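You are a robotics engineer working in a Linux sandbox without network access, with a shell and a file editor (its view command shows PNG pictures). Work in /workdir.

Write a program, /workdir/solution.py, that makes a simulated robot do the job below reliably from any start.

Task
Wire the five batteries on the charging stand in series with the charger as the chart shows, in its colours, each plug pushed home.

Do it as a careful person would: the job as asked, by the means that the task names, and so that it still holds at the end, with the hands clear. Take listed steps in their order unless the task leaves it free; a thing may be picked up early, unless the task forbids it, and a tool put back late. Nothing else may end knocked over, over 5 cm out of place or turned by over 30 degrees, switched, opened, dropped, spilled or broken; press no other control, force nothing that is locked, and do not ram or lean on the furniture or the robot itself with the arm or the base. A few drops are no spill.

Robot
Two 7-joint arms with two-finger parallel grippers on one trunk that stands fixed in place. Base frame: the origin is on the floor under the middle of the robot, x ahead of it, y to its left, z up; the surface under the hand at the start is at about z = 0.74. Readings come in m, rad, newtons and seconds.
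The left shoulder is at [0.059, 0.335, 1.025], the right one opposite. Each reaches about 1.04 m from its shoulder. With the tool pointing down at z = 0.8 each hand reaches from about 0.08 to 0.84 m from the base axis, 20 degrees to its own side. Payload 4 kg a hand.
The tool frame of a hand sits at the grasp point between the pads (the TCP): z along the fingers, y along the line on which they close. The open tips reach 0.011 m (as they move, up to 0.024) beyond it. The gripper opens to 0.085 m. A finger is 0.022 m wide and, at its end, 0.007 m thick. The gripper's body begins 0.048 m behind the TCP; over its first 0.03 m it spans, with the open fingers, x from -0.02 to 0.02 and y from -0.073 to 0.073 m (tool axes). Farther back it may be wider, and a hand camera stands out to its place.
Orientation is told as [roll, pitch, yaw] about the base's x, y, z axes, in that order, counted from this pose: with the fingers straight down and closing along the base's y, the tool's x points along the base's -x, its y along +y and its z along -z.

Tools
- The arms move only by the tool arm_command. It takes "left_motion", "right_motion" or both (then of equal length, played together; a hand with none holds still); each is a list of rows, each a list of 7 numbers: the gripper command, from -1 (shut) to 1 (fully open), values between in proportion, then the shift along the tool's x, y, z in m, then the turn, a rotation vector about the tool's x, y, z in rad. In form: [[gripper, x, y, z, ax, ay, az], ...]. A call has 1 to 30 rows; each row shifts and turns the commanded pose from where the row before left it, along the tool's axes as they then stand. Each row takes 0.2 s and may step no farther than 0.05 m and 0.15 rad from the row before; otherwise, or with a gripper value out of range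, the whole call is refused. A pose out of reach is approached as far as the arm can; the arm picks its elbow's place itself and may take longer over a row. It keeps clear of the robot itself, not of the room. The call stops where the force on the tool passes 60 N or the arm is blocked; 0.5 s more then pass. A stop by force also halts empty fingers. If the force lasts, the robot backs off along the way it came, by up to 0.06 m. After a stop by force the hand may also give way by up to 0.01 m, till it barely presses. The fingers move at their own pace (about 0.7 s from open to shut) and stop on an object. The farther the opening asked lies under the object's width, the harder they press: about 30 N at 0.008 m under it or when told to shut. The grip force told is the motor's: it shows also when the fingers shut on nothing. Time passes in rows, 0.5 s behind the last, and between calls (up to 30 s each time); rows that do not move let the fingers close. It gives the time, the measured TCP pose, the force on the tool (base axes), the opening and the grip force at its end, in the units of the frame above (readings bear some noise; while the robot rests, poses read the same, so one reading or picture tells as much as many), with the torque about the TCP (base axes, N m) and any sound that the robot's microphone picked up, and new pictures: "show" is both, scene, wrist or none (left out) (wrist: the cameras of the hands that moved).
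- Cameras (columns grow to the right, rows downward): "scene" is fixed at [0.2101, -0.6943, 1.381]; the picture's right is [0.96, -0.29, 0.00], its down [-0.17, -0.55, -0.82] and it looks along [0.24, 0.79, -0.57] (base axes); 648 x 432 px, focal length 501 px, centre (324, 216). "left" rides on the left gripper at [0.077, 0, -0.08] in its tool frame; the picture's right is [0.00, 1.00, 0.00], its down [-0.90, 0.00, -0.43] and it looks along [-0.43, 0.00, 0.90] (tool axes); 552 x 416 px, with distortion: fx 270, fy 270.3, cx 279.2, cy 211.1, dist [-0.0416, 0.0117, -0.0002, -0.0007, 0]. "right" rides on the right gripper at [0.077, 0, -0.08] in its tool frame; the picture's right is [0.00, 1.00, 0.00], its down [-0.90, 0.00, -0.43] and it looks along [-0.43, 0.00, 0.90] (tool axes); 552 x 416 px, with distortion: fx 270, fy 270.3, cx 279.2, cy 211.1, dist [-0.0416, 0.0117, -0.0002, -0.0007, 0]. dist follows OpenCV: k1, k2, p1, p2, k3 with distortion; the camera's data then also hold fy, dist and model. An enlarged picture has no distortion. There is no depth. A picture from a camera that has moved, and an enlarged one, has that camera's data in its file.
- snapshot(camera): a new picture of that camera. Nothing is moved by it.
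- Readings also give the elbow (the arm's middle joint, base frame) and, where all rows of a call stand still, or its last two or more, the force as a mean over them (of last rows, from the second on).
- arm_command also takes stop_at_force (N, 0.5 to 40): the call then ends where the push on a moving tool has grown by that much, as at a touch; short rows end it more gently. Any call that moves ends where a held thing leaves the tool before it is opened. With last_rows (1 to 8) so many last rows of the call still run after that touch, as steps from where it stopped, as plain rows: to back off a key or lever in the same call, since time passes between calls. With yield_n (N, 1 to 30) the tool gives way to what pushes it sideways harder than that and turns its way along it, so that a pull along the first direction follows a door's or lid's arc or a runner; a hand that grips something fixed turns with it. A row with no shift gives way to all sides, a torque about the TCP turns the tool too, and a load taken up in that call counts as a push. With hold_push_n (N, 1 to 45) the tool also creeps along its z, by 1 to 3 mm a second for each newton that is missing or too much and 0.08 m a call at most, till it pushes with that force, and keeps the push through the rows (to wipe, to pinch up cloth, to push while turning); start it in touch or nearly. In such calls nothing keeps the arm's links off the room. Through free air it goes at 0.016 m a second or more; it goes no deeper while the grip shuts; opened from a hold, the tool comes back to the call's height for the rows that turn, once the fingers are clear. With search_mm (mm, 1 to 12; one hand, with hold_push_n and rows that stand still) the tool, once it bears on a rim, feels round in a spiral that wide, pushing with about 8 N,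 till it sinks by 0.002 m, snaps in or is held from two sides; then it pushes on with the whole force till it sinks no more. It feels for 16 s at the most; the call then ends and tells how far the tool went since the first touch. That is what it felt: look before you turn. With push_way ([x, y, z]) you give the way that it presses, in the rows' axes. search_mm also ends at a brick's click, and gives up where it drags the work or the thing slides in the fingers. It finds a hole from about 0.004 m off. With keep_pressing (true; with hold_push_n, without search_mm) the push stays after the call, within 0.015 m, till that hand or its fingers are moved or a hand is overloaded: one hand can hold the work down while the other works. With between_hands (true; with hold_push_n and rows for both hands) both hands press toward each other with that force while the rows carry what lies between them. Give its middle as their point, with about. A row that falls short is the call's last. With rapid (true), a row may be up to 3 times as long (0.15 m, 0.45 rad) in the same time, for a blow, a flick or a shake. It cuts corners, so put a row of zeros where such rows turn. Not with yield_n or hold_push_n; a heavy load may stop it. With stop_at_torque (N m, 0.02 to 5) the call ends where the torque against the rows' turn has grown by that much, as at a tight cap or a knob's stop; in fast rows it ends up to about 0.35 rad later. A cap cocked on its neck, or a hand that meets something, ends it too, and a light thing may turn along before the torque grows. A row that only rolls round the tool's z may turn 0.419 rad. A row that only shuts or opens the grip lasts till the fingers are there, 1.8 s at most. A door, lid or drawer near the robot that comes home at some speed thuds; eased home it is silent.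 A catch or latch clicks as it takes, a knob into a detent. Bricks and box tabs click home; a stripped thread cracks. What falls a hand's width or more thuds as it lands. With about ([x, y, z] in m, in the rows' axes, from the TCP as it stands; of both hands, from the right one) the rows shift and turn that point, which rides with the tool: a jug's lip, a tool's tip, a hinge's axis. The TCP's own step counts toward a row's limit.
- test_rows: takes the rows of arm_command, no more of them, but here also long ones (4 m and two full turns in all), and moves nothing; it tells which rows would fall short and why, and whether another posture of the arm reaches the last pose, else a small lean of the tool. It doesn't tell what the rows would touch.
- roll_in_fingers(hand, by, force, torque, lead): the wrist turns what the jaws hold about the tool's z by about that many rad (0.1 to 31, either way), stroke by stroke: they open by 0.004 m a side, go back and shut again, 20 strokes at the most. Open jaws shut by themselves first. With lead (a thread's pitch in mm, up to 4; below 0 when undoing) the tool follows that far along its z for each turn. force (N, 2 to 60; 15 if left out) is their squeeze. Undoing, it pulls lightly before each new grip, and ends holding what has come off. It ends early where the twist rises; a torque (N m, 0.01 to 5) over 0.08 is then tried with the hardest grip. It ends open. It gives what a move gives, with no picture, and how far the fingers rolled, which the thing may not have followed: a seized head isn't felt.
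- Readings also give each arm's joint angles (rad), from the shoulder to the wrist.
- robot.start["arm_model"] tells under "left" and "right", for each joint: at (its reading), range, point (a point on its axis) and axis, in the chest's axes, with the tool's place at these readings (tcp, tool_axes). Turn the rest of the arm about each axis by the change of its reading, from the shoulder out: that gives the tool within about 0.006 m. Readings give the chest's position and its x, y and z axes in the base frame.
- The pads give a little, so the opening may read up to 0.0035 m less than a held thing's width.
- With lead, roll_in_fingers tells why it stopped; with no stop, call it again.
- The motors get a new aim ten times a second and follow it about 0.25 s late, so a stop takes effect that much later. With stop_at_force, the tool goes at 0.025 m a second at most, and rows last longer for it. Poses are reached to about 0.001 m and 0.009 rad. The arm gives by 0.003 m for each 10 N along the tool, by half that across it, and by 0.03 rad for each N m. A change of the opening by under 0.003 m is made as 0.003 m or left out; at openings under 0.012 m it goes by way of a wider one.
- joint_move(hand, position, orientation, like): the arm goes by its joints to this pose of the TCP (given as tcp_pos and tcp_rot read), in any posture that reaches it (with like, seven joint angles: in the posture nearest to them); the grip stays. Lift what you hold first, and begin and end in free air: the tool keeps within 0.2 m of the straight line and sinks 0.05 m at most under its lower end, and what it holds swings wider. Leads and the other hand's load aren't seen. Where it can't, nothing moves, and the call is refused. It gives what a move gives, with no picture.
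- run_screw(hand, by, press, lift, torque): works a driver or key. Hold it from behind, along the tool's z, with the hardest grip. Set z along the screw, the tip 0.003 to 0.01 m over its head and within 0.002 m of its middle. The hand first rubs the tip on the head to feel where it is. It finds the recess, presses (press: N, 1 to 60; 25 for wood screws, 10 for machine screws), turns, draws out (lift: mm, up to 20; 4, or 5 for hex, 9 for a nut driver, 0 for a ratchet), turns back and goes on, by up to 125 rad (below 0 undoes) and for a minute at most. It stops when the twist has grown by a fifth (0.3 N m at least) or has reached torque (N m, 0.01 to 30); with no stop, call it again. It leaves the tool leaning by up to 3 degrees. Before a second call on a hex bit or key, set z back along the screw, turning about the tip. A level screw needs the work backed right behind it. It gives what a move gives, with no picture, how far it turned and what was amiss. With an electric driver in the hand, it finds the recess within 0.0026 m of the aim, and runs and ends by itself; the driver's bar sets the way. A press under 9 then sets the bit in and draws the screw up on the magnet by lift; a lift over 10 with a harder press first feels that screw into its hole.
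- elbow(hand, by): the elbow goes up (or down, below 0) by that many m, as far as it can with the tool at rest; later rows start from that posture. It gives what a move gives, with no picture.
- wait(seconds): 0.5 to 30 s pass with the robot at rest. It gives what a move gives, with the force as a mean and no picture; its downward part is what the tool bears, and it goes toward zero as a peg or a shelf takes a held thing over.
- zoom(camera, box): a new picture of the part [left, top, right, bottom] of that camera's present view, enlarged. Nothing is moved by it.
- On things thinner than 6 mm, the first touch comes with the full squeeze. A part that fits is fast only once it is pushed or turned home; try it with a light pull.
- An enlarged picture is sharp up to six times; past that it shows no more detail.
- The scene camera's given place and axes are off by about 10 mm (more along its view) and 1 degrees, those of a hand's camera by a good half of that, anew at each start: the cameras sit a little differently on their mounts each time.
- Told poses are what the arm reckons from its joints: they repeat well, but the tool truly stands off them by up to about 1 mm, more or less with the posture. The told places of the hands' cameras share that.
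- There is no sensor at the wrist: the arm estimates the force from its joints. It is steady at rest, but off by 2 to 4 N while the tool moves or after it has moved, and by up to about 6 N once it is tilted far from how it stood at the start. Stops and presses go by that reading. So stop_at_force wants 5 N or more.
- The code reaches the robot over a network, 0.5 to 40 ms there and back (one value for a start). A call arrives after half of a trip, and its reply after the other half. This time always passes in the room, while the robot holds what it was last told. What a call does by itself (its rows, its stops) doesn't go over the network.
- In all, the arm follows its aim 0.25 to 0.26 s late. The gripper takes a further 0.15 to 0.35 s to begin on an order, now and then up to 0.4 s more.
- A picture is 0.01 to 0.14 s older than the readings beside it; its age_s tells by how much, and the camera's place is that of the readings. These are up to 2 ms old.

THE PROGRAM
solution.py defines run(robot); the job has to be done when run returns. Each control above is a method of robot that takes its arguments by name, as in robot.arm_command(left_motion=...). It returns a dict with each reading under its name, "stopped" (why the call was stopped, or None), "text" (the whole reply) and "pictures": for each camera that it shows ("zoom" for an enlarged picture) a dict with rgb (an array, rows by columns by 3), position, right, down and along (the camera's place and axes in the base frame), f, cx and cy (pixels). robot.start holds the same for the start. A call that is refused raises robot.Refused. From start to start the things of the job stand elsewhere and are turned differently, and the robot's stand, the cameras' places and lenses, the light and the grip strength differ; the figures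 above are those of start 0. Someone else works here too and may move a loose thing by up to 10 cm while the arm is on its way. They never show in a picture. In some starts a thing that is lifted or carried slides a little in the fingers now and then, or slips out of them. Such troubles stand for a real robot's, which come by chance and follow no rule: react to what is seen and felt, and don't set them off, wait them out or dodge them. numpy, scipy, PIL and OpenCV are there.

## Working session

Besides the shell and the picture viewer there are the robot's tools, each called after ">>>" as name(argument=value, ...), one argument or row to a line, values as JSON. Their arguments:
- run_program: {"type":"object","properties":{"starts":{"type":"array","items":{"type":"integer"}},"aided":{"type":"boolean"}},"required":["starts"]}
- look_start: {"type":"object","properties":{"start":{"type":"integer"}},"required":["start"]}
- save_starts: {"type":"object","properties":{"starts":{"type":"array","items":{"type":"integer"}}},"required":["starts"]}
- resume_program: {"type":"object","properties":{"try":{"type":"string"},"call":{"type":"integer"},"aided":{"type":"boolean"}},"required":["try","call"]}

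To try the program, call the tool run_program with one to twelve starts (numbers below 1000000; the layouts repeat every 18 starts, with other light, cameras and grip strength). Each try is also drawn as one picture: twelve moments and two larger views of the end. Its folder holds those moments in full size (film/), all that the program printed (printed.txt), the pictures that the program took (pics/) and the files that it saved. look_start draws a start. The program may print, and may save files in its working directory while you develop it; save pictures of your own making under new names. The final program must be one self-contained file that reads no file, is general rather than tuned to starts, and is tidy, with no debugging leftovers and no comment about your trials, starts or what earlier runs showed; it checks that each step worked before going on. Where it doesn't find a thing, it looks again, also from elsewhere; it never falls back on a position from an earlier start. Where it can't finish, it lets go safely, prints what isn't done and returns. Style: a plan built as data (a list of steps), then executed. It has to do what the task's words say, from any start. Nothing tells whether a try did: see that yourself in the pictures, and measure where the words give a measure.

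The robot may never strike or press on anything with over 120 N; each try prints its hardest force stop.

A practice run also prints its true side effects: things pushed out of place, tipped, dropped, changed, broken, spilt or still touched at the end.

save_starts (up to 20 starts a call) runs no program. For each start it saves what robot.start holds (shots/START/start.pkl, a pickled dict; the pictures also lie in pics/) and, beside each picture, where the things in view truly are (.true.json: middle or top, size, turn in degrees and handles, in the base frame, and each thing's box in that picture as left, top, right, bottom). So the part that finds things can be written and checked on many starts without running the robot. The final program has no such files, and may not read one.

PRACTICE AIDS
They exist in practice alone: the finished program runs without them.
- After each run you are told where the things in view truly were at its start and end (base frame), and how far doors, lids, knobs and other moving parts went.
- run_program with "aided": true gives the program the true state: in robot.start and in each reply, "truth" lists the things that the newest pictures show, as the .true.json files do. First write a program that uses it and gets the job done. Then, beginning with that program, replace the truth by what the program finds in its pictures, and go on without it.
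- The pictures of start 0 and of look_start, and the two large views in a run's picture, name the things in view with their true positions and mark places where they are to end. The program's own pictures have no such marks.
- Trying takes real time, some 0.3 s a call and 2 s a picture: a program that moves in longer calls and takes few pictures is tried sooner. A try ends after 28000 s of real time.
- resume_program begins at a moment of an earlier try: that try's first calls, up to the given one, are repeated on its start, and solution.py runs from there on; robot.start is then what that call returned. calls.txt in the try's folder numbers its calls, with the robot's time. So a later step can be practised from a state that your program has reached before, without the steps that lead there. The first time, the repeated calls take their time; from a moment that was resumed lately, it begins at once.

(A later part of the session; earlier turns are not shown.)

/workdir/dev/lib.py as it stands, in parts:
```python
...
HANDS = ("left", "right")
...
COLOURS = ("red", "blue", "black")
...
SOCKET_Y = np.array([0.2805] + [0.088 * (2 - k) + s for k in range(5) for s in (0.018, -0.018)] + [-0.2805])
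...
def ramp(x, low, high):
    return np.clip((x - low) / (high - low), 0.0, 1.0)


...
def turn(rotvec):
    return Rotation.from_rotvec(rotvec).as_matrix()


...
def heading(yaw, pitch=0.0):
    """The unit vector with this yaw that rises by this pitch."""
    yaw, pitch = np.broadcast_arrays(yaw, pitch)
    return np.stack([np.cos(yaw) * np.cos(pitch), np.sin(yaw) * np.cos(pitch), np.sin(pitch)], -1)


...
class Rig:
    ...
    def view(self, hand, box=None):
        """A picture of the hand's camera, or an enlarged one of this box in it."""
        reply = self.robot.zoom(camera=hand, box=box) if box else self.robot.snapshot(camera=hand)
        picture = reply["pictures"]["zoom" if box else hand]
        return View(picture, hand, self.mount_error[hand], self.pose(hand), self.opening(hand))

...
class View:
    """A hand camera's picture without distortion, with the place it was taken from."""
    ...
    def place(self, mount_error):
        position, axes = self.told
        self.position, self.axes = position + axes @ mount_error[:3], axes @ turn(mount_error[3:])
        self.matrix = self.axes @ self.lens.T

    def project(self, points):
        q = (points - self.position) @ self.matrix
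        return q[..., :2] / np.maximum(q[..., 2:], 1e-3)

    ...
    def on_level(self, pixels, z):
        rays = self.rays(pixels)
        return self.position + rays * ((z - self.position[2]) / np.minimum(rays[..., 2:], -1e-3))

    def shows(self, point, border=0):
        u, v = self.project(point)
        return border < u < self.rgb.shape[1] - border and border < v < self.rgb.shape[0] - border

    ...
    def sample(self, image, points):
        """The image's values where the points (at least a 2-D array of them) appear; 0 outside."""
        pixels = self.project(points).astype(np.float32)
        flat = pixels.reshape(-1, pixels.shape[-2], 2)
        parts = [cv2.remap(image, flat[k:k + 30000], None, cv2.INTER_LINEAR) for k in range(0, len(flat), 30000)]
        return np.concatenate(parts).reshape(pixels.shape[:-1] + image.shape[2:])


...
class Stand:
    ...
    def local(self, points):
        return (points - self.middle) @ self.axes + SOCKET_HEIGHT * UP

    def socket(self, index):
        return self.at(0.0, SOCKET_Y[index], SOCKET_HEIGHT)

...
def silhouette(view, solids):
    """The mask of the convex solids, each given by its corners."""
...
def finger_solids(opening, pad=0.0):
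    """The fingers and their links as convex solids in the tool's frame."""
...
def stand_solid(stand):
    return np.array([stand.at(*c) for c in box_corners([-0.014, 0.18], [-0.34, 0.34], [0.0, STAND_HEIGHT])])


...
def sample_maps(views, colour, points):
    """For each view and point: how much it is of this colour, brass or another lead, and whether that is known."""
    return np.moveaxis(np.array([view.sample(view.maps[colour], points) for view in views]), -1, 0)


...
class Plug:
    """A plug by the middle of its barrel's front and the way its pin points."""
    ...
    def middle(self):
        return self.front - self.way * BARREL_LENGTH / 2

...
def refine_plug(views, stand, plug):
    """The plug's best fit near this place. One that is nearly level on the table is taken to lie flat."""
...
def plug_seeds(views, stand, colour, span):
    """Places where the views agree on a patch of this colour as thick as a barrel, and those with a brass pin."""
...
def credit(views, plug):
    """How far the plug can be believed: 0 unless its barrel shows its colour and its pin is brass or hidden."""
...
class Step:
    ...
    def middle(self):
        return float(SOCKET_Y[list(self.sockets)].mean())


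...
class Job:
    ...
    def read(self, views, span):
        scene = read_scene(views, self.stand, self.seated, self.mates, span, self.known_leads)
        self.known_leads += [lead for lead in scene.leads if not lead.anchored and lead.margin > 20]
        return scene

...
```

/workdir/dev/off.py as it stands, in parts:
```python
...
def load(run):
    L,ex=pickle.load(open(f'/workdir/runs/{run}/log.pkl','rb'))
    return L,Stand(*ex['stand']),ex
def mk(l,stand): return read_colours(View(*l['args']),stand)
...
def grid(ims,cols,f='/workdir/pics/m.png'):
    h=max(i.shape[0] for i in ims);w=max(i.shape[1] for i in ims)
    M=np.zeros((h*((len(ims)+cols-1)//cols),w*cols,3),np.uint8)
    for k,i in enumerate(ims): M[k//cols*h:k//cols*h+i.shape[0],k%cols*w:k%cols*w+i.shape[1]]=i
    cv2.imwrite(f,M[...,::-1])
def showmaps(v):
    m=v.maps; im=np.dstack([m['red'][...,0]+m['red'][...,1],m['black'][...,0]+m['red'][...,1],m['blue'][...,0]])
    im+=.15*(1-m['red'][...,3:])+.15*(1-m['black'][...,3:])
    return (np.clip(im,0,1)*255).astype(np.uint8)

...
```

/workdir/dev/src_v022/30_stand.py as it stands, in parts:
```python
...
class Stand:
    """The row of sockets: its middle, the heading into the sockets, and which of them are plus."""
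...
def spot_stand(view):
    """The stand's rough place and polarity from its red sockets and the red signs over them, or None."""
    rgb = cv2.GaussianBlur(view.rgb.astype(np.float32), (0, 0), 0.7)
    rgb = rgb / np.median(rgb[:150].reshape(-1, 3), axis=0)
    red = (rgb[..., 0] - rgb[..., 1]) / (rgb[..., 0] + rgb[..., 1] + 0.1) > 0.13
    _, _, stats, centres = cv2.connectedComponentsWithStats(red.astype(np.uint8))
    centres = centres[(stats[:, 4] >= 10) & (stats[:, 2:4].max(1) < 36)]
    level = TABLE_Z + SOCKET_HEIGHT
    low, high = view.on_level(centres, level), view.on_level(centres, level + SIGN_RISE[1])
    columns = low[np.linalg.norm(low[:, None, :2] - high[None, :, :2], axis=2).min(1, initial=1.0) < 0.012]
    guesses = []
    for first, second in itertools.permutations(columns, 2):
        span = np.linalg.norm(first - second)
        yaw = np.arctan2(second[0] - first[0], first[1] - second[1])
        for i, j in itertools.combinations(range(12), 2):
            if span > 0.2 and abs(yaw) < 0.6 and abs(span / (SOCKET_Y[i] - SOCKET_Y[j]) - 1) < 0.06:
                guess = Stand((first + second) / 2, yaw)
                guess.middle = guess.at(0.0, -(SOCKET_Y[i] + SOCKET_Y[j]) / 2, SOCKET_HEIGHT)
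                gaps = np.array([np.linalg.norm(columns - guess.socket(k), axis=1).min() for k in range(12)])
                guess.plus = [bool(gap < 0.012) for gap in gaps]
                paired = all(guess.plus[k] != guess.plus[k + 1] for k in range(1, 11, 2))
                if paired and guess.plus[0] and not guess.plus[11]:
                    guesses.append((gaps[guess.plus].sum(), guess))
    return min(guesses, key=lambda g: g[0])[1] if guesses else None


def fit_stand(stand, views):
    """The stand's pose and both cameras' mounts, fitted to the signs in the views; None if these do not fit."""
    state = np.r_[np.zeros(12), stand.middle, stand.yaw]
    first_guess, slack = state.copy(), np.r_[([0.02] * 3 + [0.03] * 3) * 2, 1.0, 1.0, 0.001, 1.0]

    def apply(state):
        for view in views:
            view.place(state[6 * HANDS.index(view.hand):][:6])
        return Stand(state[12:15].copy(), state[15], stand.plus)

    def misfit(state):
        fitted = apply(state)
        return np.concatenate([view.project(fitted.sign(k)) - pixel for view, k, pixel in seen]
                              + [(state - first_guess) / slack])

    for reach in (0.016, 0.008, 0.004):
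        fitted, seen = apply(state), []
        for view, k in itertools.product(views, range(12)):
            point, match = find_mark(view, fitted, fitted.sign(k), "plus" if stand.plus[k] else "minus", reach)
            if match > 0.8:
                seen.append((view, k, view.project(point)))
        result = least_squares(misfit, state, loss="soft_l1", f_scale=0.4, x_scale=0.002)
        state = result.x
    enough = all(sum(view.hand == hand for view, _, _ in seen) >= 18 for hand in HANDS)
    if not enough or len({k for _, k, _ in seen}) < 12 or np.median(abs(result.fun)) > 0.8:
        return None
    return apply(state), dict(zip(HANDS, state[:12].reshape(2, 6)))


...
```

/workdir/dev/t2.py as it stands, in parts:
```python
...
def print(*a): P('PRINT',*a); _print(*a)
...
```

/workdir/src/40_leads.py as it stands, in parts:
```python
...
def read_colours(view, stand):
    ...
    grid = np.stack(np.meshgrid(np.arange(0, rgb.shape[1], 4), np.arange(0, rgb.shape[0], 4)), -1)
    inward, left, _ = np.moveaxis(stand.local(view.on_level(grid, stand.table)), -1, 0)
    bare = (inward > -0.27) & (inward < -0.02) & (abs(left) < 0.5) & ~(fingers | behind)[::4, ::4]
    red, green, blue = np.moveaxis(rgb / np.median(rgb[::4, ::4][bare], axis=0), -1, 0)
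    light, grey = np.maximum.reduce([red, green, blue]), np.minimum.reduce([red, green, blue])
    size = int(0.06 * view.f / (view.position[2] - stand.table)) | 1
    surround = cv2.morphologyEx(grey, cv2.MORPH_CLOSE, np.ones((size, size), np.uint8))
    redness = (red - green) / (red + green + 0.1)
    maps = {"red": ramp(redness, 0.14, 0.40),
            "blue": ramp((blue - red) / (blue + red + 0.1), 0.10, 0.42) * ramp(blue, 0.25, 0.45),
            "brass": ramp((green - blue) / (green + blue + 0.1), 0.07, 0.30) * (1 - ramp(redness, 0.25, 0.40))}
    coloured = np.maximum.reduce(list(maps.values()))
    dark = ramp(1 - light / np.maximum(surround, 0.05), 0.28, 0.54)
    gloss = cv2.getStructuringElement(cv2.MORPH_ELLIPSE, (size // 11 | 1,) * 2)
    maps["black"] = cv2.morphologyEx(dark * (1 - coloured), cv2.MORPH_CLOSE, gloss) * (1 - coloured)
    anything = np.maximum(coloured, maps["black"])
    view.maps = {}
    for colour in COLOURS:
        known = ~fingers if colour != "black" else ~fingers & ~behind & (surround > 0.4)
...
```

```bash
cd /workdir; python3 - <<'EOF'
s=open('src/30_stand.py').read()
a=s.index("    guesses = []\n    for first, second in itertools.permutations(columns, 2):"); b=s.index("    return min(guesses, key")
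s=s[:a]+'''    guesses = []
    for (first, last), index in itertools.product(itertools.permutations(columns, 2), (9, 10)):
        span, yaw = SOCKET_Y[0] - SOCKET_Y[index], np.arctan2(last[0] - first[0], first[1] - last[1])
        if abs(yaw) < 0.6 and abs(np.linalg.norm(last - first) / span - 1) < 0.15:
            places = first + np.outer(SOCKET_Y[0] - SOCKET_Y, last - first) / span
            gaps = np.linalg.norm(places[:, None] - columns, axis=2).min(1)
            plus = [True] + [bool(gaps[k] < gaps[k + 1 if k % 2 else k - 1]) for k in range(1, 11)] + [False]
            if gaps[plus].max() < 0.012:
                guesses.append((gaps[plus].sum(), Stand(places.mean(0), yaw, plus)))
'''+s[b:]
open('src/30_stand.py','w').write(s)
EOF
cat > dev/o26.py <<'EOF'
exec(open('/workdir/dev/off.py').read())
K=float(sys.argv[1]); R=np.random.default_rng(int(sys.argv[2])); SIG=np.array([.0036,.0036,.0064,.0068,.0068,.0072])
def warp(args,true,err):
    pic,hand,_,tool,op=args
    v=View(pic,hand,true[hand],tool,op)
    axes=v.axes@turn(err[hand][3:]).T; v.told=(v.position-axes@err[hand][:3],axes); v.place(np.zeros(6)); return v
bad=0;n=0;E=[]
for f in sorted(glob.glob('/tmp/cal_*.pkl')):
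    A,st,true=pickle.load(open(f,'rb')); st=Stand(*st); A=A[-11:]
    for rep in range(int(sys.argv[3])):
        err={h:K*SIG*R.standard_normal(6) for h in HANDS}
        vs=[warp(a,true,err) for a in A]; n+=1
        rough=spot_stand(vs[0])
        if rough is None or rough.plus!=st.plus: print(f,'no spot',err['left']); bad+=1; continue
        fit=fit_stand(rough,vs)
        if fit is None: print(f,'no fit',(rough.middle-st.middle),'\n ',err['left'],'\n ',err['right']); bad+=1; continue
        e=np.linalg.norm(fit[0].middle-st.middle); E.append(e)
        if e>0.001: print(f,'off',fit[0].middle-st.middle)
print(bad,'of',n,np.percentile(E,[50,90,100]))
EOF
time python3 dev/o26.py 1.5 0 2; python3 - <<'EOF'
exec(open('/workdir/dev/off.py').read())
L,ex=pickle.load(open(f'/workdir/runs/026_start13116/log.pkl','rb'))
for l in L[:5]: print(spot_stand(View(*l['args'])))
EOF
```

```text
/tmp/cal_start10.pkl no fit [ 0.0107 -0.0041 -0.0001] 
  [-0.0024 -0.0063  0.0167 -0.0051  0.0034 -0.0028] 
  [ 0.0086  0.0071  0.0061 -0.0225  0.0005  0.0074]
/tmp/cal_start17.pkl no fit [-0.0002 -0.0187 -0.0001] 
  [ 0.007  -0.0019  0.0082 -0.005   0.018   0.0022] 
  [-0.0021  0.0138 -0.0031 -0.0125  0.0021 -0.0004]
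/tmp/cal_start17.pkl no fit [ 0.0106 -0.0062 -0.0001] 
  [ 0.0058 -0.005   0.0077  0.0087 -0.0068  0.0018] 
  [-0.0045  0.0127 -0.0068 -0.0046 -0.0109 -0.0037]
/tmp/cal_start32.pkl no fit [ 0.0025 -0.0004 -0.0001] 
  [ 0.0021  0.002   0.0025  0.0067 -0.0031  0.0004] 
  [ 0.0029  0.0094 -0.0081 -0.0184 -0.0049  0.001 ]
/tmp/cal_start5.pkl no fit [ 0.0046  0.0092 -0.0003] 
  [-0.0104 -0.0042 -0.0006 -0.0052 -0.0008  0.0009] 
  [ 0.0048  0.0119  0.007  -0.0143 -0.0271 -0.001 ]
/tmp/cal_start8.pkl no fit [ 0.0222 -0.0117  0.0002] 
  [-0.0027 -0.0099  0.0101  0.0001  0.0195  0.0039] 
  [ 0.001   0.0155 -0.0016 -0.0097  0.0023  0.0123]
6 of 90 [0.     0.     0.0008]
None
None
None
Stand(middle=array([ 0.5319, -0.1156,  0.8018]), yaw=np.float64(0.00037528871139605376), plus=[True, True, False, True, False, False, True, True, False, False, True, False])
Stand(middle=array([ 0.5406, -0.122 ,  0.8018]), yaw=np.float64(0.0019611267976872805), plus=[True, True, False, True, False, False, True, True, False, False, True, False])
real	4m58.488s
user	4m58.740s
sys	0m3.041s
```

```bash
cd /workdir; sed -i 's/for reach in (0.016, 0.008, 0.004):/for reach in (0.028, 0.016, 0.008, 0.004):/' src/30_stand.py; export OMP_NUM_THREADS=1 OPENBLAS_NUM_THREADS=1; (python3 dev/o26.py 1.5 0 2 > /tmp/a.txt &  python3 dev/o26.py 2.2 1 2 > /tmp/b.txt; wait); cat /tmp/a.txt /tmp/b.txt
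```

```text
/tmp/cal_start8.pkl no fit [ 0.0222 -0.0117  0.0002] 
  [-0.0027 -0.0099  0.0101  0.0001  0.0195  0.0039] 
  [ 0.001   0.0155 -0.0016 -0.0097  0.0023  0.0123]
1 of 90 [0.     0.     0.0001]
/tmp/cal_start1.pkl no fit [ 0.0198  0.016  -0.0001] 
  [-0.0215 -0.015  -0.0025 -0.0063  0.0032  0.0034] 
  [ 0.0168 -0.0088 -0.0053  0.0306  0.0097  0.0105]
/tmp/cal_start14125.pkl no fit [ 0.0199 -0.0311  0.0002] 
  [ 0.0121 -0.0121 -0.0347  0.0092  0.0381 -0.0159] 
  [-0.0099  0.0047 -0.0118 -0.0076 -0.0052  0.0084]
/tmp/cal_start22.pkl no fit [-0.0119 -0.0147  0.0009] 
  [ 0.0064  0.002   0.0104 -0.016   0.0141  0.009 ] 
  [-0.0126  0.0122  0.0323 -0.0115  0.0008  0.0221]
/tmp/cal_start8.pkl no fit [ 0.0136 -0.0279  0.0002] 
  [ 0.0158 -0.002   0.0066  0.0109  0.0211 -0.0216] 
  [-0.0039 -0.0035 -0.0044 -0.0363 -0.0016 -0.046 ]
4 of 90 [0.     0.     0.0001]
```

```bash
cd /workdir; grep -v "  mv" runs/026_start17152/log.txt | sed -n 1,200p | awk '/ 2[0-9][0-9]s| 3[0-9][0-9]s| 4[0-4][0-9]s/' | cut -c1-330; cat dev/o13.py dev/o3.py dev/o4.py
```

```text
[ 212s c127 v33] inserted snap True
[ 222s c134 v36] scene5 4.1s red(0.561,0.099,0.747 y-19 p0 s0.81)-red(0.574,0.139,0.746 y-19 p0 s0.79) m102 | blu(0.454,0.172,0.746 y-37 p0 s0.83)-blu(0.480,0.205,0.747 y-36 p0 s0.81) m63 LONE []
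[ 222s c134 v36] MOVE 0.9s blu(0.454,0.172,0.746 y-37 p0 s0.83) -> 3 left cov None tilt 0.30 back 0.021 w 0.021 sh 0.0015 rev 0 dir 1 cost 0.85 
[ 230s c136 v37] again [ 1.1 -0.4  0. ] -0.01 0.75
[ 251s c150 v37] inserted snap True
[ 257s c156 v40] scene6 4.2s red(0.561,0.099,0.746 y-19 p0 s0.80)-red(0.576,0.139,0.746 y-17 p0 s0.79) m103 | @3-blu(0.522,0.209,0.747 y69 p-3 s0.78) m57 LONE ['blu(0.632,0.005,0.748 y-170 p-17 s0.44)']
[ 257s c156 v40] MOVE 0.3s blu(0.522,0.209,0.747 y69 p-3 s0.78) -> 2 left cov None tilt 0.24 back 0.017 w 0.024 sh 0.0000 rev 0 dir 1 cost -0.05 
[ 264s c158 v41] again [0.2 0.9 0. ] 0.00 0.78
[ 287s c175 v41] inserted snap True
[ 298s c182 v44] scene7 4.2s blu(0.544,-0.296,0.747 y21 p0 s0.72)-blu(0.559,-0.336,0.747 y20 p0 s0.69) m60 | bla(0.515,-0.196,0.747 y3 p0 s0.82)-bla(0.518,-0.237,0.747 y4 p0 s0.77) m108 LONE []
[ 298s c182 v44] MOVE 0.5s blu(0.544,-0.296,0.747 y21 p0 s0.72) -> 8 right cov None tilt 0.42 back 0.017 w 0.024 sh 0.0000 rev 0 dir 1 cost 0.25 
[ 305s c184 v45] again [-0.7 -0.9  0. ] -0.01 0.67
[ 329s c202 v45] inserted snap True
[ 336s c208 v48] scene8 3.5s bla(0.515,-0.196,0.747 y4 p0 s0.81)-bla(0.519,-0.236,0.747 y3 p0 s0.70) m107 LONE ['@8']
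[ 336s c208 v48] CHOICE none
[ 354s c221 v54] scene9 8.2s red(0.576,0.139,0.747 y-18 p0 s0.75)-red(0.561,0.100,0.747 y-19 p0 s0.73) m104 | bla(0.515,-0.196,0.747 y3 p0 s0.70)-bla(0.519,-0.236,0.746 y2 p0 s0.63) m104 LONE ['@8']
[ 354s c221 v54] CHOICE none
[ 369s c225 v56] gap 8 blue 0.0
[ 371s c228 v58] gap 8 blue 0.0
[ 380s c234 v61] scene10 3.4s @8-blu(0.595,-0.159,0.843 y-178 p4 s0.50) m14 | bla(0.516,-0.196,0.747 y3 p0 s0.80)-bla(0.519,-0.236,0.747 y3 p0 s0.67) m106 LONE []
[ 380s c234 v61] MOVE 0.2s blu(0.595,-0.159,0.843 y-178 p4 s0.50) -> 10 right cov None tilt 0.28 back 0.017 w 0.024 sh 0.0000 rev 0 dir 1 cost 1.27 
[ 389s c236 v62] PRINT The blue plug for plus of battery 5: the plug is no longer where it was seen. Looking again.
[ 398s c242 v65] scene11 3.6s bla(0.515,-0.196,0.747 y3 p0 s0.77)-bla(0.519,-0.236,0.746 y3 p0 s0.68) m107 LONE ['red(0.561,0.100,0.747 y-17 p0 s0.84)', 'blu(0.631,-0.034,0.750 y170 p-20 s0.43)', '@8']
[ 398s c242 v65] CHOICE none
[ 416s c255 v71] scene12 8.3s red(0.576,0.139,0.747 y-18 p0 s0.77)-red(0.561,0.100,0.747 y-19 p0 s0.71) m105 | bla(0.515,-0.196,0.747 y3 p0 s0.75)-bla(0.519,-0.236,0.746 y2 p0 s0.64) m105 LONE ['@8']
[ 416s c255 v71] CHOICE none
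[ 432s c259 v73] gap 8 blue 0.0
[ 434s c262 v75] gap 8 blue 0.0
[ 443s c268 v78] scene13 5.4s bla(0.515,-0.196,0.747 y3 p0 s0.76)-bla(0.519,-0.236,0.746 y2 p0 s0.65) m105 LONE ['red(0.561,0.100,0.747 y-19 p0 s0.79)', '@8']
[ 443s c268 v78] CHOICE none
# replay choices: o13.py RUN [scene indices]
exec(open('/workdir/dev/off.py').read())
import re
run=sys.argv[1]; L,stand,ex=load(run); log=open(f'/workdir/runs/{run}/log.txt').read().split('\n')
plan=build_plan(stand)
for si in (map(int,sys.argv[2:]) if len(sys.argv)>2 else range(1,len(ex['scenes']))):
    i=[i for i,l in enumerate(log) if f' scene{si} ' in l][0]; old=log[i+1]
    m=re.search(r'\((-?[\d.]+),(-?[\d.]+).*-> (\d+)',old)
    if not m: continue
    step=[s for s in plan if int(m[3]) in s.sockets][0]; step.near=float(m[2])-stand.middle[1]
    sc=scene_of(L,stand,ex,si)
    job=Job.__new__(Job); job.stand=stand; job.seated=ex['scenes'][si]['seated']; job.mates=ex['scenes'][si]['mates']; job.failures=[]; job.tugs=0; job.random=np.random.default_rng(0); job.hand='left'
    t=time.time(); r=job.choose(step,sc)
    print(run,si,'OLD',re.sub(r' z|tilt.*sh','',old[old.index(']')+2:])[:150])
    if r is None: print('   none'); continue
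    p,k,g=r
    print('    NEW %.1fs'%(time.time()-t),p.front[:2],k,g.hand,'cov',sc.covered_to(p),*(('TUG',g.pose[0],g.pull[:2]) if isinstance(g,Tug) else ('MOVE tilt %.2f back %.3f rev %d dir %d'%(g.tilt,g.back,g.reverse,g.direct),g.draw)),'cost %.2f'%g.cost)
exec(open('/workdir/dev/off.py').read())
run,si=sys.argv[1],int(sys.argv[2])
L,stand,ex=load(run); t=time.time(); s=scene_of(L,stand,ex,si); print(time.time()-t)
extra=[]
for p in s.plugs:
    if p.socket is not None: continue
    l=s.lead_of(p)
    print(p.colour,p.front,round(np.degrees(p.yaw)),round(np.degrees(p.pitch)),round(p.score,2),l and (l.other(p).socket,round(l.margin),s.covered_to(p)))
    if l and len(sys.argv)>3 and p.colour==sys.argv[3]:
        t=time.time(); g=rank_grasps(s,p,int(sys.argv[4])); t1=time.time(); u=rank_tugs(s,p,int(sys.argv[4]))
        print('  ',round(t1-t,1),g[:1]); 
        if u: a,b=u[0].pose; print('  ',round(time.time()-t1,1),u[0].hand,a,u[0].pull,round(u[0].cost,2)); extra.append(np.array([a,a+u[0].pull])+b[:,2]*.024)
ims=[draw(v,s.plugs,[l.path for l in s.leads],1.0) for v in s.views]
for im,v in zip(ims,s.views):
    for e in extra: q=v.project(e).astype(int); cv2.arrowedLine(im,tuple(map(int,q[0])),tuple(map(int,q[-1])),(0,0,0),1,tipLength=.1)
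grid(ims,3)
exec(open('/workdir/dev/off.py').read())
run=sys.argv[1]; L,stand,ex=load(run)
ims=[]
for n in map(int,sys.argv[2:]):
    im=View(*L[n]['args']).rgb.copy(); 
    if im.shape[1]>560: im=cv2.resize(im,None,fx=416/im.shape[0],fy=416/im.shape[0],interpolation=cv2.INTER_AREA)
    cv2.putText(im,str(n),(5,20),0,.7,(255,255,0),2); ims.append(im)
grid(ims,3)
```

```bash
cd /workdir; cat > dev/o27.py <<'EOF'
exec(open('/workdir/dev/off.py').read())
ims=[]
for a in sys.argv[1:]:
    run,ns=a.split(':'); L,stand,ex=load(run)
    for n in map(int,ns.split(',')):
        im=View(*L[n]['args']).rgb.copy()
        im=cv2.resize(im,(452,340),interpolation=cv2.INTER_AREA); cv2.putText(im,run[9:]+' '+str(n),(5,20),0,.6,(255,255,0),2); ims.append(im)
grid(ims,3)
EOF
python3 dev/o27.py 026_start17152:45,46,47 026_start20016:45,46,47 026_start24007:59,60,61; for r in 20016 24007; do grep -B9 -m1 "CHOICE none" runs/026_start$r/log.txt | grep -v "  mv"| cut -c1-300;  grep -B30 -m1 "CHOICE none" runs/026_start$r/log.txt | grep "scene\|MOVE"| cut -c1-300; done
```

```text
[ 317s c190 v45] again [0.3 0.  0. ] -0.02 0.65
[ 337s c204 v45] inserted snap True
[ 343s c210 v48] scene8 2.9s bla(0.388,-0.088,0.746 y47 p-4 s0.69)-bla(0.407,-0.119,0.746 y15 p0 s0.66) m86 LONE ['@8']
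[ 343s c210 v48] CHOICE none
[ 271s c164 v40] scene6 5.3s red(0.413,0.240,0.747 y14 p0 s0.85)-red(0.416,0.222,0.747 y23 p0 s0.84) m85 | @3-blu(0.362,0.281,0.746 y89 p-5 s0.77) m57 LONE ['bla(0.376,-0.094,0.745 y44 p0 s0.68)', 'blu(0.493,0.065,0.844 y177 p7 s0.61)']
[ 271s c164 v40] MOVE 0.3s blu(0.362,0.281,0.746 y89 p-5 s0.77) -> 2 left cov None tilt 0.20 back 0.017 w 0.024 sh 0.0000 rev 0 dir 1 cost -0.05 
[ 310s c188 v44] scene7 3.9s blu(0.430,-0.221,0.746 y-14 p0 s0.63)-blu(0.419,-0.262,0.746 y-14 p0 s0.62) m51 | bla(0.377,-0.096,0.746 y44 p0 s0.77)-bla(0.391,-0.138,0.747 y3 p4 s0.72) m103 LONE []
[ 310s c188 v44] MOVE 0.6s blu(0.430,-0.221,0.746 y-14 p0 s0.63) -> 8 right cov None tilt 0.20 back 0.017 w 0.024 sh 0.0000 rev 0 dir 1 cost 0.07 
[ 343s c210 v48] scene8 2.9s bla(0.388,-0.088,0.746 y47 p-4 s0.69)-bla(0.407,-0.119,0.746 y15 p0 s0.66) m86 LONE ['@8']
[ 423s c243 v58] MOVE 0.7s bla(0.451,-0.195,0.747 y39 p0 s0.71) -> 9 right cov None tilt 0.30 back 0.017 w 0.024 sh 0.0000 rev 0 dir 1 cost 0.29 
[ 431s c245 v59] again [2.7 0.9 0. ] -0.00 0.70
[ 450s c258 v59] inserted snap True
[ 456s c264 v62] scene12 3.1s  LONE ['@9']
[ 456s c264 v62] CHOICE none
[ 356s c207 v51] scene9 3.2s @8-blu(0.531,-0.276,0.747 y-65 p0 s0.62) m50 | bla(0.532,-0.130,0.747 y14 p0 s0.77)-bla(0.542,-0.171,0.746 y13 p0 s0.74) m106 LONE []
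[ 356s c207 v51] MOVE 0.3s blu(0.531,-0.276,0.747 y-65 p0 s0.62) -> 10 right cov None tilt 0.30 back 0.017 w 0.024 sh 0.0000 rev 0 dir 1 cost -0.06 
[ 389s c229 v55] scene10 3.4s bla(0.542,-0.171,0.746 y13 p0 s0.61)-bla(0.532,-0.130,0.746 y12 p0 s0.58) m97 LONE ['red(0.565,0.105,0.770 y-26 p33 s0.41)']
[ 423s c243 v58] scene11 4.5s bla(0.451,-0.195,0.747 y39 p0 s0.71)-bla(0.491,-0.288,0.747 y13 p0 s0.68) m87 LONE []
[ 423s c243 v58] MOVE 0.7s bla(0.451,-0.195,0.747 y39 p0 s0.71) -> 9 right cov None tilt 0.30 back 0.017 w 0.024 sh 0.0000 rev 0 dir 1 cost 0.29 
[ 456s c264 v62] scene12 3.1s  LONE ['@9']
```

View /workdir/pics/m.png

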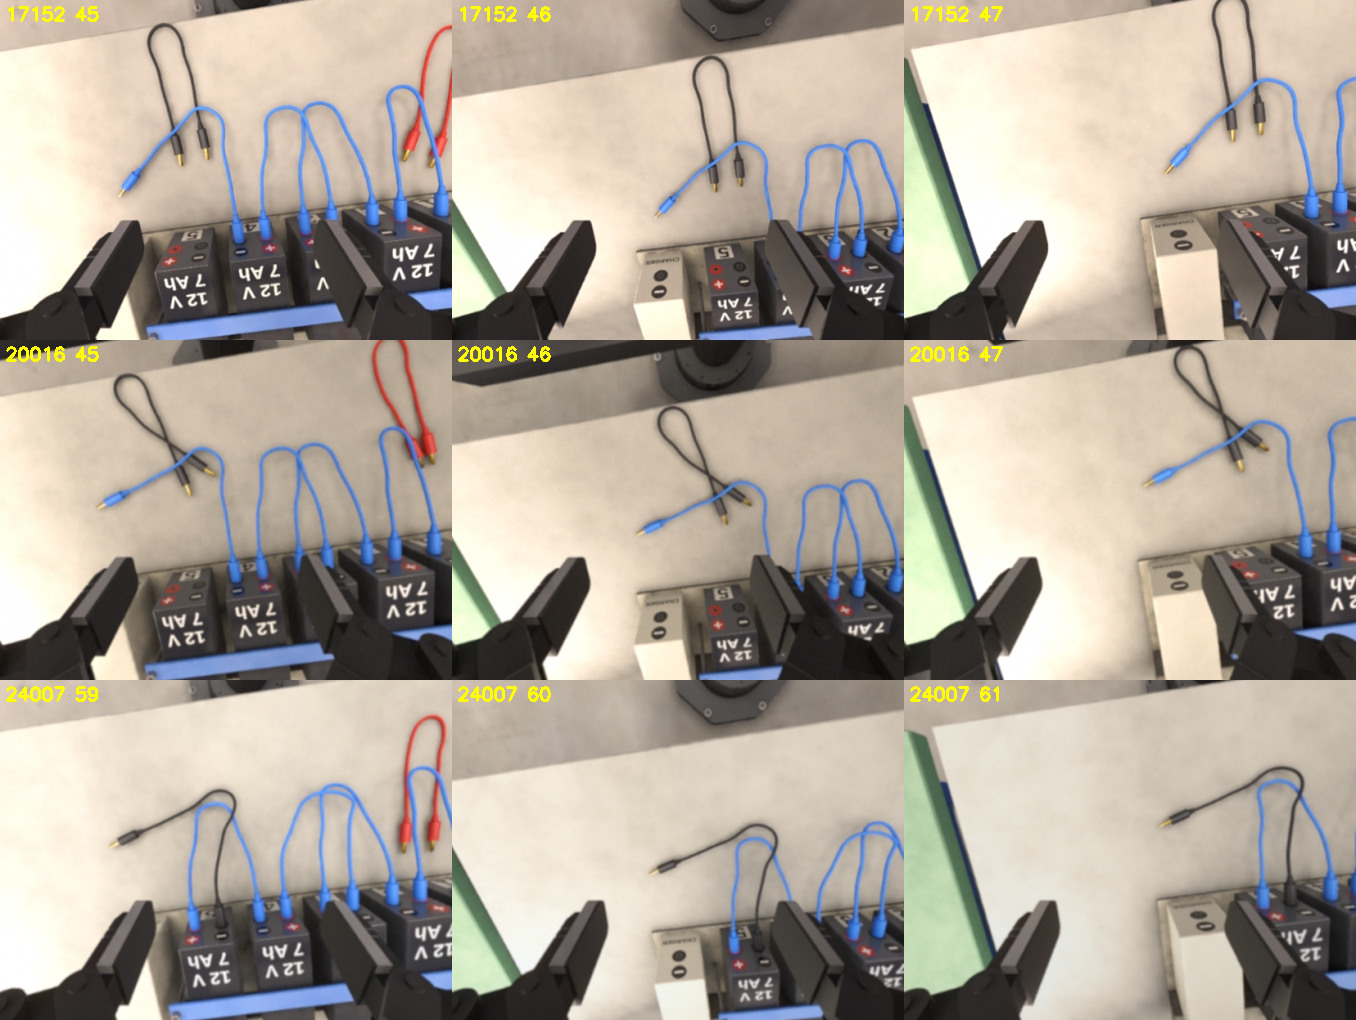

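```bash
cd /workdir; cat > dev/o28.py <<'EOF'
exec(open('/workdir/dev/off.py').read())
ims=[]
for run,ns,P,col in [('026_start17152',(45,46,47),(0.598,-0.356),'blue'),('026_start20016',(45,46,47),None,'blue'),('026_start24007',(59,60,61),None,'black')]:
    L,stand,ex=load(run); vs=[mk(L[n],stand) for n in ns]
    px={'026_start17152':(131,183),'026_start20016':(116,158),'026_start24007':(128,157)}[run]
    P=vs[0].on_level(np.array(px)*552/452,stand.table+0.007)
    b,p=plug_seeds(vs,stand,col,(-0.5,0.0))
    print(run,P,'seeds',[np.round(x,3) for x in b if np.linalg.norm(x-P)<0.03],[np.round(x,3) for x in p if np.linalg.norm(x-P)<0.03])
    best=max((refine_plug(vs,stand,Plug(col,P+0.014*heading(y),heading(y))) for y in (-0.7,-1.0,-1.3)),key=lambda p:p.score)
    own,brass,other,known=sample_maps(vs,col,best.front+np.linspace(0.007,0.016,6)[None,:,None]*best.way)
    print('  ',best,credit(vs,best),'\n',brass[:,0].round(2))
    for v in vs:
        u,w=v.project(P).astype(int); crop=lambda im:cv2.resize(im[w-28:w+28,u-28:u+28],None,fx=4,fy=4,interpolation=cv2.INTER_NEAREST)
        ims+=[crop(v.rgb),crop(showmaps(v))]
        print('   pin rgb',v.sample(v.rgb,best.front+np.array([0.008,0.012])[None,:,None]*best.way)[0].tolist(),'table',v.rgb[w+22,u+22],'barrel',v.sample(v.rgb,best.middle[None,None])[0,0], 'median',np.median(v.rgb[100:250].reshape(-1,3),axis=0))
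grid(ims,6)
EOF
python3 dev/o28.py
```

```text
026_start17152 [ 0.5526 -0.3171  0.7469] seeds [array([ 0.543, -0.31 ,  0.747])] []
   Plug(colour='blue', front=array([ 0.5582, -0.3265,  0.7469]), way=array([ 0.6634, -0.7483,  0.    ]), score=0.6645225115961961, socket=None) 0.0 
 [[0.02 0.16 0.18 0.14 0.08 0.03]
 [0.03 0.1  0.06 0.03 0.01 0.  ]
 [0.32 0.31 0.32 0.33 0.29 0.17]]
   pin rgb [[250, 236, 178], [248, 235, 175]] table [216 197 178] barrel [105 162 253] median [217. 198. 186.]
   pin rgb [[234, 206, 156], [217, 189, 147]] table [212 193 174] barrel [118 173 255] median [228. 208. 189.]
   pin rgb [[245, 227, 156], [245, 218, 147]] table [226 206 187] barrel [135 189 255] median [236. 218. 198.]
026_start20016 [ 0.4115 -0.2281  0.7463] seeds [array([ 0.411, -0.228,  0.746])] []
   Plug(colour='blue', front=array([ 0.4161, -0.2438,  0.7459]), way=array([ 0.3108, -0.9505,  0.    ]), score=0.5984786497076218, socket=None) 0.0 
 [[0.   0.04 0.09 0.11 0.12 0.1 ]
 [0.02 0.1  0.14 0.14 0.13 0.09]
 [0.29 0.3  0.28 0.22 0.11 0.03]]
   pin rgb [[239, 214, 170], [227, 201, 151]] table [213 196 175] barrel [118 168 249] median [190. 175. 163.]
   pin rgb [[210, 190, 143], [202, 178, 129]] table [208 192 172] barrel [104 156 236] median [202. 187. 169.]
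   pin rgb [[212, 185, 124], [224, 199, 138]] table [220 203 182] barrel [113 170 247] median [219. 204. 185.]
026_start24007 [ 0.5103 -0.2908  0.7471] seeds [array([ 0.51 , -0.288,  0.747])] []
   Plug(colour='black', front=array([ 0.5149, -0.3035,  0.7464]), way=array([ 0.2911, -0.9567,  0.    ]), score=0.6985584197189443, socket=None) 0.0 
 [[0.02 0.05 0.07 0.09 0.12 0.12]
 [0.13 0.11 0.11 0.14 0.13 0.09]
 [0.42 0.42 0.42 0.38 0.28 0.17]]
   pin rgb [[243, 228, 181], [241, 221, 171]] table [226 212 195] barrel [113 106 103] median [218. 206. 197.]
   pin rgb [[211, 195, 147], [209, 190, 141]] table [223 212 194] barrel [108 102 100] median [222. 211. 195.]
   pin rgb [[199, 178, 114], [211, 190, 124]] table [204 195 179] barrel [98 93 92] median [204. 200. 180.]
```

View /workdir/pics/m.png

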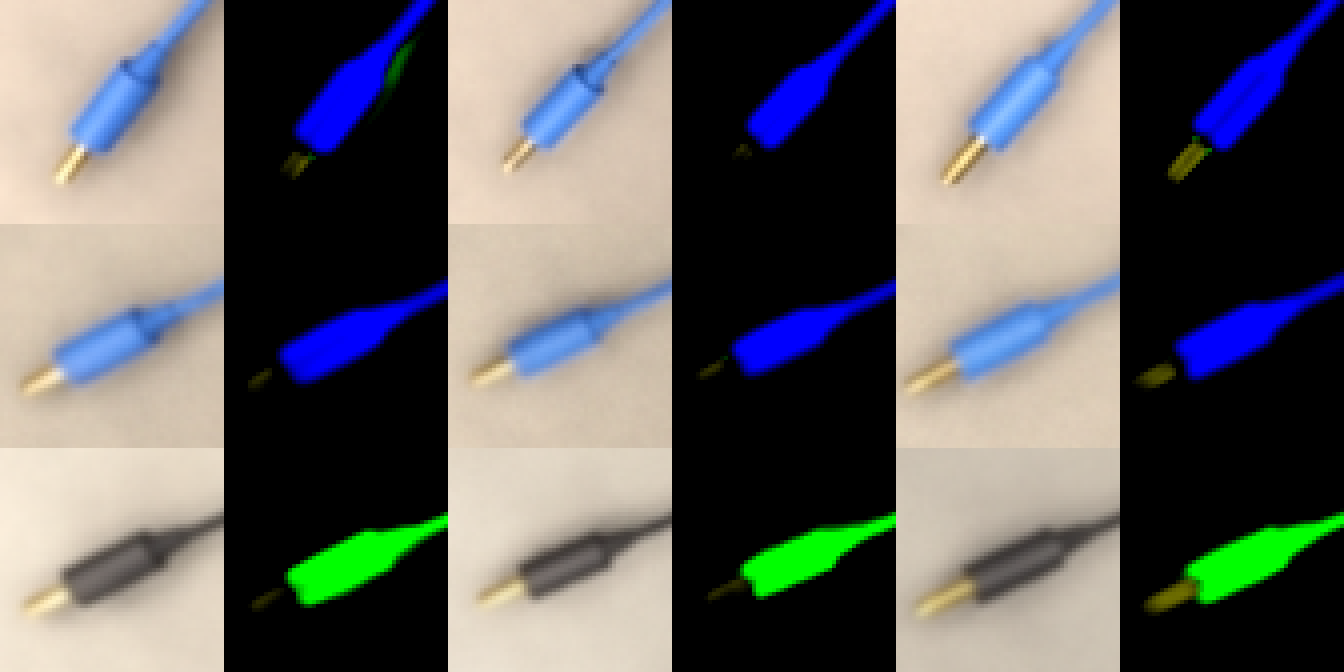

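```bash
cd /workdir; cat > dev/o29.py <<'EOF'
exec(open('/workdir/dev/off.py').read())
import re
CN={'red':'red','blu':'blue','bla':'black'}
def norm(view,stand):
    rgb = cv2.GaussianBlur(view.rgb.astype(np.float32), (0, 0), 0.6)
    at, axes = view.tool
    fingers = silhouette(view, [at + solid @ axes.T for solid in finger_solids(view.opening, 0.001)])
    behind = silhouette(view, [stand_solid(stand)])
    grid = np.stack(np.meshgrid(np.arange(0, rgb.shape[1], 4), np.arange(0, rgb.shape[0], 4)), -1)
    inward, left, _ = np.moveaxis(stand.local(view.on_level(grid, stand.table)), -1, 0)
    bare = (inward > -0.27) & (inward < -0.02) & (abs(left) < 0.5) & ~(fingers | behind)[::4, ::4]
    return rgb,np.median(rgb[::4, ::4][bare], axis=0),fingers|behind,rgb[::4,::4][bare]
def logged(run):
    out={}
    for l in open(f'/workdir/runs/{run}/log.txt'):
        m=re.search(r' scene(\d+) \S+ (.*) LONE',l)
        if not m: continue
        ps=[]
        for part in m[2].split(' | '):
            mm=re.search(r' m(\d+)$',part)
            if mm and int(mm[1])>25:
                for c,x,y,z,yaw,p,s in re.findall(r'(\w\w\w)\(([-\d.]+),([-\d.]+),([-\d.]+) y(-?\d+) p(-?\d+) s([\d.]+)\)',part):
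                    ps.append(Plug(CN[c],np.array([x,y,z],float),heading(np.radians(int(yaw)),np.radians(int(p))),float(s)))
        out[int(m[1])]=ps
    return out
if __name__=='__main__':
  PIN=[];BG=[];R=np.random.default_rng(0)
  for d in sorted(glob.glob('/workdir/runs/01[678]_start*')+glob.glob('/workdir/runs/026_start*')):
    run=d.split('/')[-1]
    try: L,stand,ex=load(run)
    except KeyError: continue
    for si,ps in logged(run).items():
        for n in ex['scenes'][si]['views'][:3]:
            v=View(*L[n]['args']); rgb,w,hid,bare=norm(v,stand)
            for p in ps:
                pts=p.front+np.array([0.008,0.011,0.014])[:,None]*p.way
                if all(v.shows(q,3) for q in pts) and not v.sample(hid.astype(np.float32),pts[None]).any():
                    c=v.sample(rgb,pts[None])[0]
                    PIN+=[np.r_[x,w,v.hand=='left'] for x in c]
            BG+=[np.r_[x,w,v.hand=='left'] for x in bare[R.integers(len(bare),size=150)]]
  np.savez('/tmp/pins.npz',PIN=PIN,BG=BG); print(len(PIN),len(BG))
EOF
time python3 dev/o29.py; cat > dev/o30.py <<'EOF'
import numpy as np,cv2
D=np.load('/tmp/pins.npz'); ims=[]
for key in ('PIN','BG'):
    A=D[key]; r,g,b=(A[:,:3]/A[:,3:6]).T
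    for x,y,xr,yr in [((g+b),(g-b),(0,3),(-.3,.6)),((r-g),(g-b),(-.3,.6),(-.3,.6))]:
        H,_,_=np.histogram2d(y,x,bins=(180,200),range=(yr,xr)); H=np.log1p(H); H=(H/H.max())**.6*255
        im=cv2.applyColorMap(cv2.resize(H[::-1].astype(np.uint8),(600,450),interpolation=cv2.INTER_NEAREST),cv2.COLORMAP_INFERNO)
        Y=lambda v:int((yr[1]-v)/(yr[1]-yr[0])*450); X=lambda v:int((v-xr[0])/(xr[1]-xr[0])*600)
        for v in (0,.1,.2,.3): cv2.line(im,(0,Y(v)),(600,Y(v)),(90,90,90)); cv2.putText(im,str(v),(2,Y(v)-2),0,.4,(255,255,255))
        for v in ((1,2) if xr[1]==3 else (0,.2)): cv2.line(im,(X(v),0),(X(v),450),(90,90,90))
        if xr[1]==3:
            for k in (.07,.3): cv2.line(im,(X(0),Y(k*.1)),(X(3),Y(k*3.1)),(0,255,0))
        ims.append(im)
cv2.imwrite('/workdir/pics/m.png',np.vstack([np.hstack(ims[:2]),np.hstack(ims[2:])]))
EOF
python3 dev/o30.py
```

```text
26769 369000
real	0m48.854s
user	0m36.635s
sys	0m18.223s
```

View /workdir/pics/m.png

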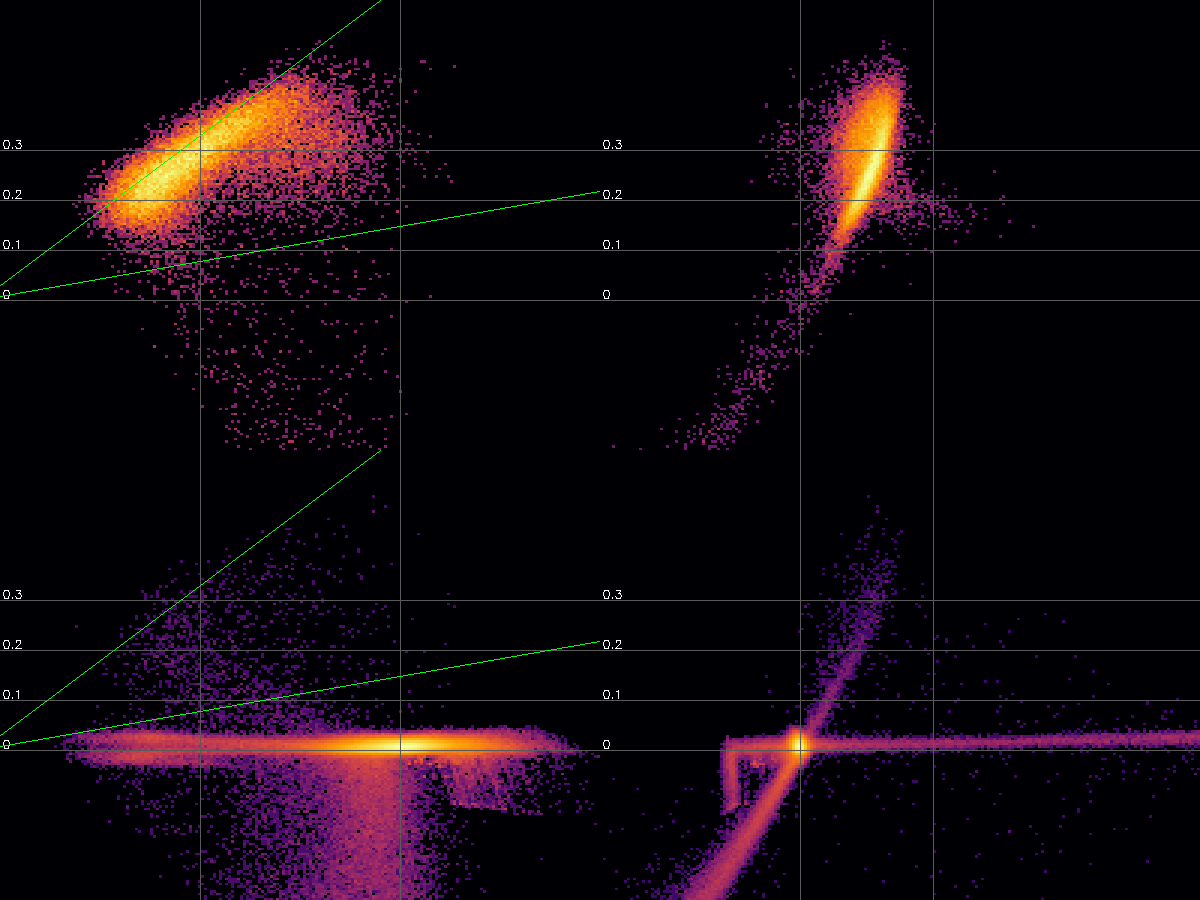

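```bash
cd /workdir; python3 - <<'EOF'
def sub(f,a,b):
    s=open(f).read(); assert s.count(a)==1,(f,a,s.count(a)); open(f,'w').write(s.replace(a,b))
f='src/40_leads.py'
sub(f,'''    maps = {"red": ramp(redness, 0.14, 0.40),''','''    yellowness = (green - blue) / np.minimum(green + blue + 0.1, 1.1) * ramp(rgb[..., 2], 250, 230)
    maps = {"red": ramp(redness, 0.14, 0.40),''')
sub(f,'''ramp((green - blue) / (green + blue + 0.1), 0.07, 0.30) *''','''ramp(yellowness, 0.06, 0.24) *''')
EOF
cat > dev/o31.py <<'EOF'
# compare plug finding, old against new code: o31.py part
import sys,glob
OLD={}; exec(''.join(open(f).read() for f in sorted(glob.glob('/workdir/dev/src_v022/*.py'))),OLD)
exec(open('/workdir/dev/off.py').read())
part=int(sys.argv[1]); out=[]; R=np.random.default_rng(0); jobs=[]
for d in sorted(glob.glob('/workdir/runs/01[678]_start*')+glob.glob('/workdir/runs/026_start*')):
    run=d.split('/')[-1]
    if '13116' not in run: jobs.append(run)
for run in jobs[part::2]:
    L,stand,ex=load(run); n=len(ex['scenes'])
    for si in sorted(R.choice(np.arange(1,n),4,replace=False)):
        sc=ex['scenes'][si]; res=[]
        home=[Plug(c,stand.socket(k),stand.inward,1.0,k) for k,c in sc['seated'].items()]
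        for rc,fp in ((OLD['read_colours'],OLD['find_plugs']),(read_colours,find_plugs)):
            vs=[rc(View(*L[k]['args']),stand) for k in sc['views']]
            res.append([(p.colour,p.front,p.way,p.score) for c in COLOURS for p in fp(vs,stand,c,sc['span'],home)])
        out.append((run,si,res))
pickle.dump(out,open(f'/tmp/cmp{part}.pkl','wb'))
EOF
cat > dev/o32.py <<'EOF'
import pickle,numpy as np
np.set_printoptions(precision=3,suppress=True)
O=pickle.load(open('/tmp/cmp0.pkl','rb'))+pickle.load(open('/tmp/cmp1.pkl','rb')); D=[]
for run,si,(a,b) in O:
    for A,B,tag in ((a,b,'lost'),(b,a,'new ')):
        for p in A:
            q=[q for q in B if q[0]==p[0] and np.linalg.norm(q[1]-p[1])<0.006 and q[2]@p[2]>0.9]
            if not q: print(tag,run,si,p[0],p[1],round(np.degrees(np.arctan2(p[2][1],p[2][0]))),round(p[3],2))
            elif tag=='lost': q=q[0]; d=q[1]-p[1]; D.append([p[3],q[3],d@p[2]*1e3,np.cross(p[2],d)[2]*1e3,d[2]*1e3,np.cross(p[2],q[2])[2]])
D=np.array(D); print(len(O),len(D)); print(np.percentile(D,[1,10,50,90,99],axis=0))
EOF
export OMP_NUM_THREADS=1 OPENBLAS_NUM_THREADS=1; time (python3 dev/o31.py 0 & python3 dev/o31.py 1; wait); python3 dev/o32.py
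```

```text
lost 016_start19 11 blue [ 0.448 -0.196  0.746] -1 0.43
new  017_start16 5 blue [0.46  0.143 0.812] -39 0.43
new  017_start18 2 black [ 0.376 -0.086  0.818] 47 0.42
new  018_start32 6 red [0.578 0.181 0.793] 16 0.4
new  018_start34 4 red [0.551 0.089 0.787] -16 0.4
new  018_start34 4 blue [0.482 0.205 0.747] -37 0.83
new  018_start34 4 blue [0.46  0.142 0.814] -40 0.47
lost 026_start14125 11 red [0.544 0.113 0.762] -174 0.44
new  026_start14125 11 red [0.568 0.107 0.764] -19 0.48
new  026_start16143 10 blue [ 0.39  -0.181  0.764] 68 0.42
new  026_start20016 10 blue [ 0.416 -0.244  0.746] -72 0.71
lost 026_start20016 17 red [0.415 0.228 0.746] -12 0.43
new  026_start20016 17 red [0.414 0.237 0.749] 15 0.79
new  026_start20016 17 blue [ 0.417 -0.245  0.746] -72 0.69
new  026_start20016 18 blue [ 0.416 -0.244  0.746] -72 0.72
new  026_start22016 1 blue [0.481 0.093 0.826] -39 0.41
lost 026_start22016 3 blue [0.484 0.083 0.803] -17 0.42
new  026_start22016 3 blue [0.481 0.078 0.815] -34 0.45
new  026_start24007 11 red [0.567 0.11  0.756] 13 0.46
new  026_start24007 14 black [ 0.515 -0.304  0.747] -73 0.82
new  026_start24007 17 black [ 0.515 -0.304  0.747] -73 0.81
new  017_start15 3 blue [ 0.396 -0.292  0.836] 1 0.44
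lost 018_start29 8 blue [ 0.419 -0.16   0.747] -172 0.41
new  018_start33 3 blue [ 0.394 -0.297  0.829] 48 0.43
new  018_start33 9 black [ 0.388 -0.143  0.782] 6 0.41
new  026_start17152 52 blue [ 0.632 -0.393  0.746] -47 0.53
164 736
[[ 0.415  0.419 -0.542 -0.701 -1.066 -0.032]
 [ 0.53   0.556 -0.114 -0.222 -0.202 -0.011]
 [ 0.792  0.851  0.037 -0.015  0.003 -0.001]
 [ 0.864  0.914  0.313  0.103  0.284  0.008]
 [ 0.902  0.94   0.807  0.58   1.053  0.036]]
real	7m32.089s
user	14m10.275s
sys	0m15.226s
```

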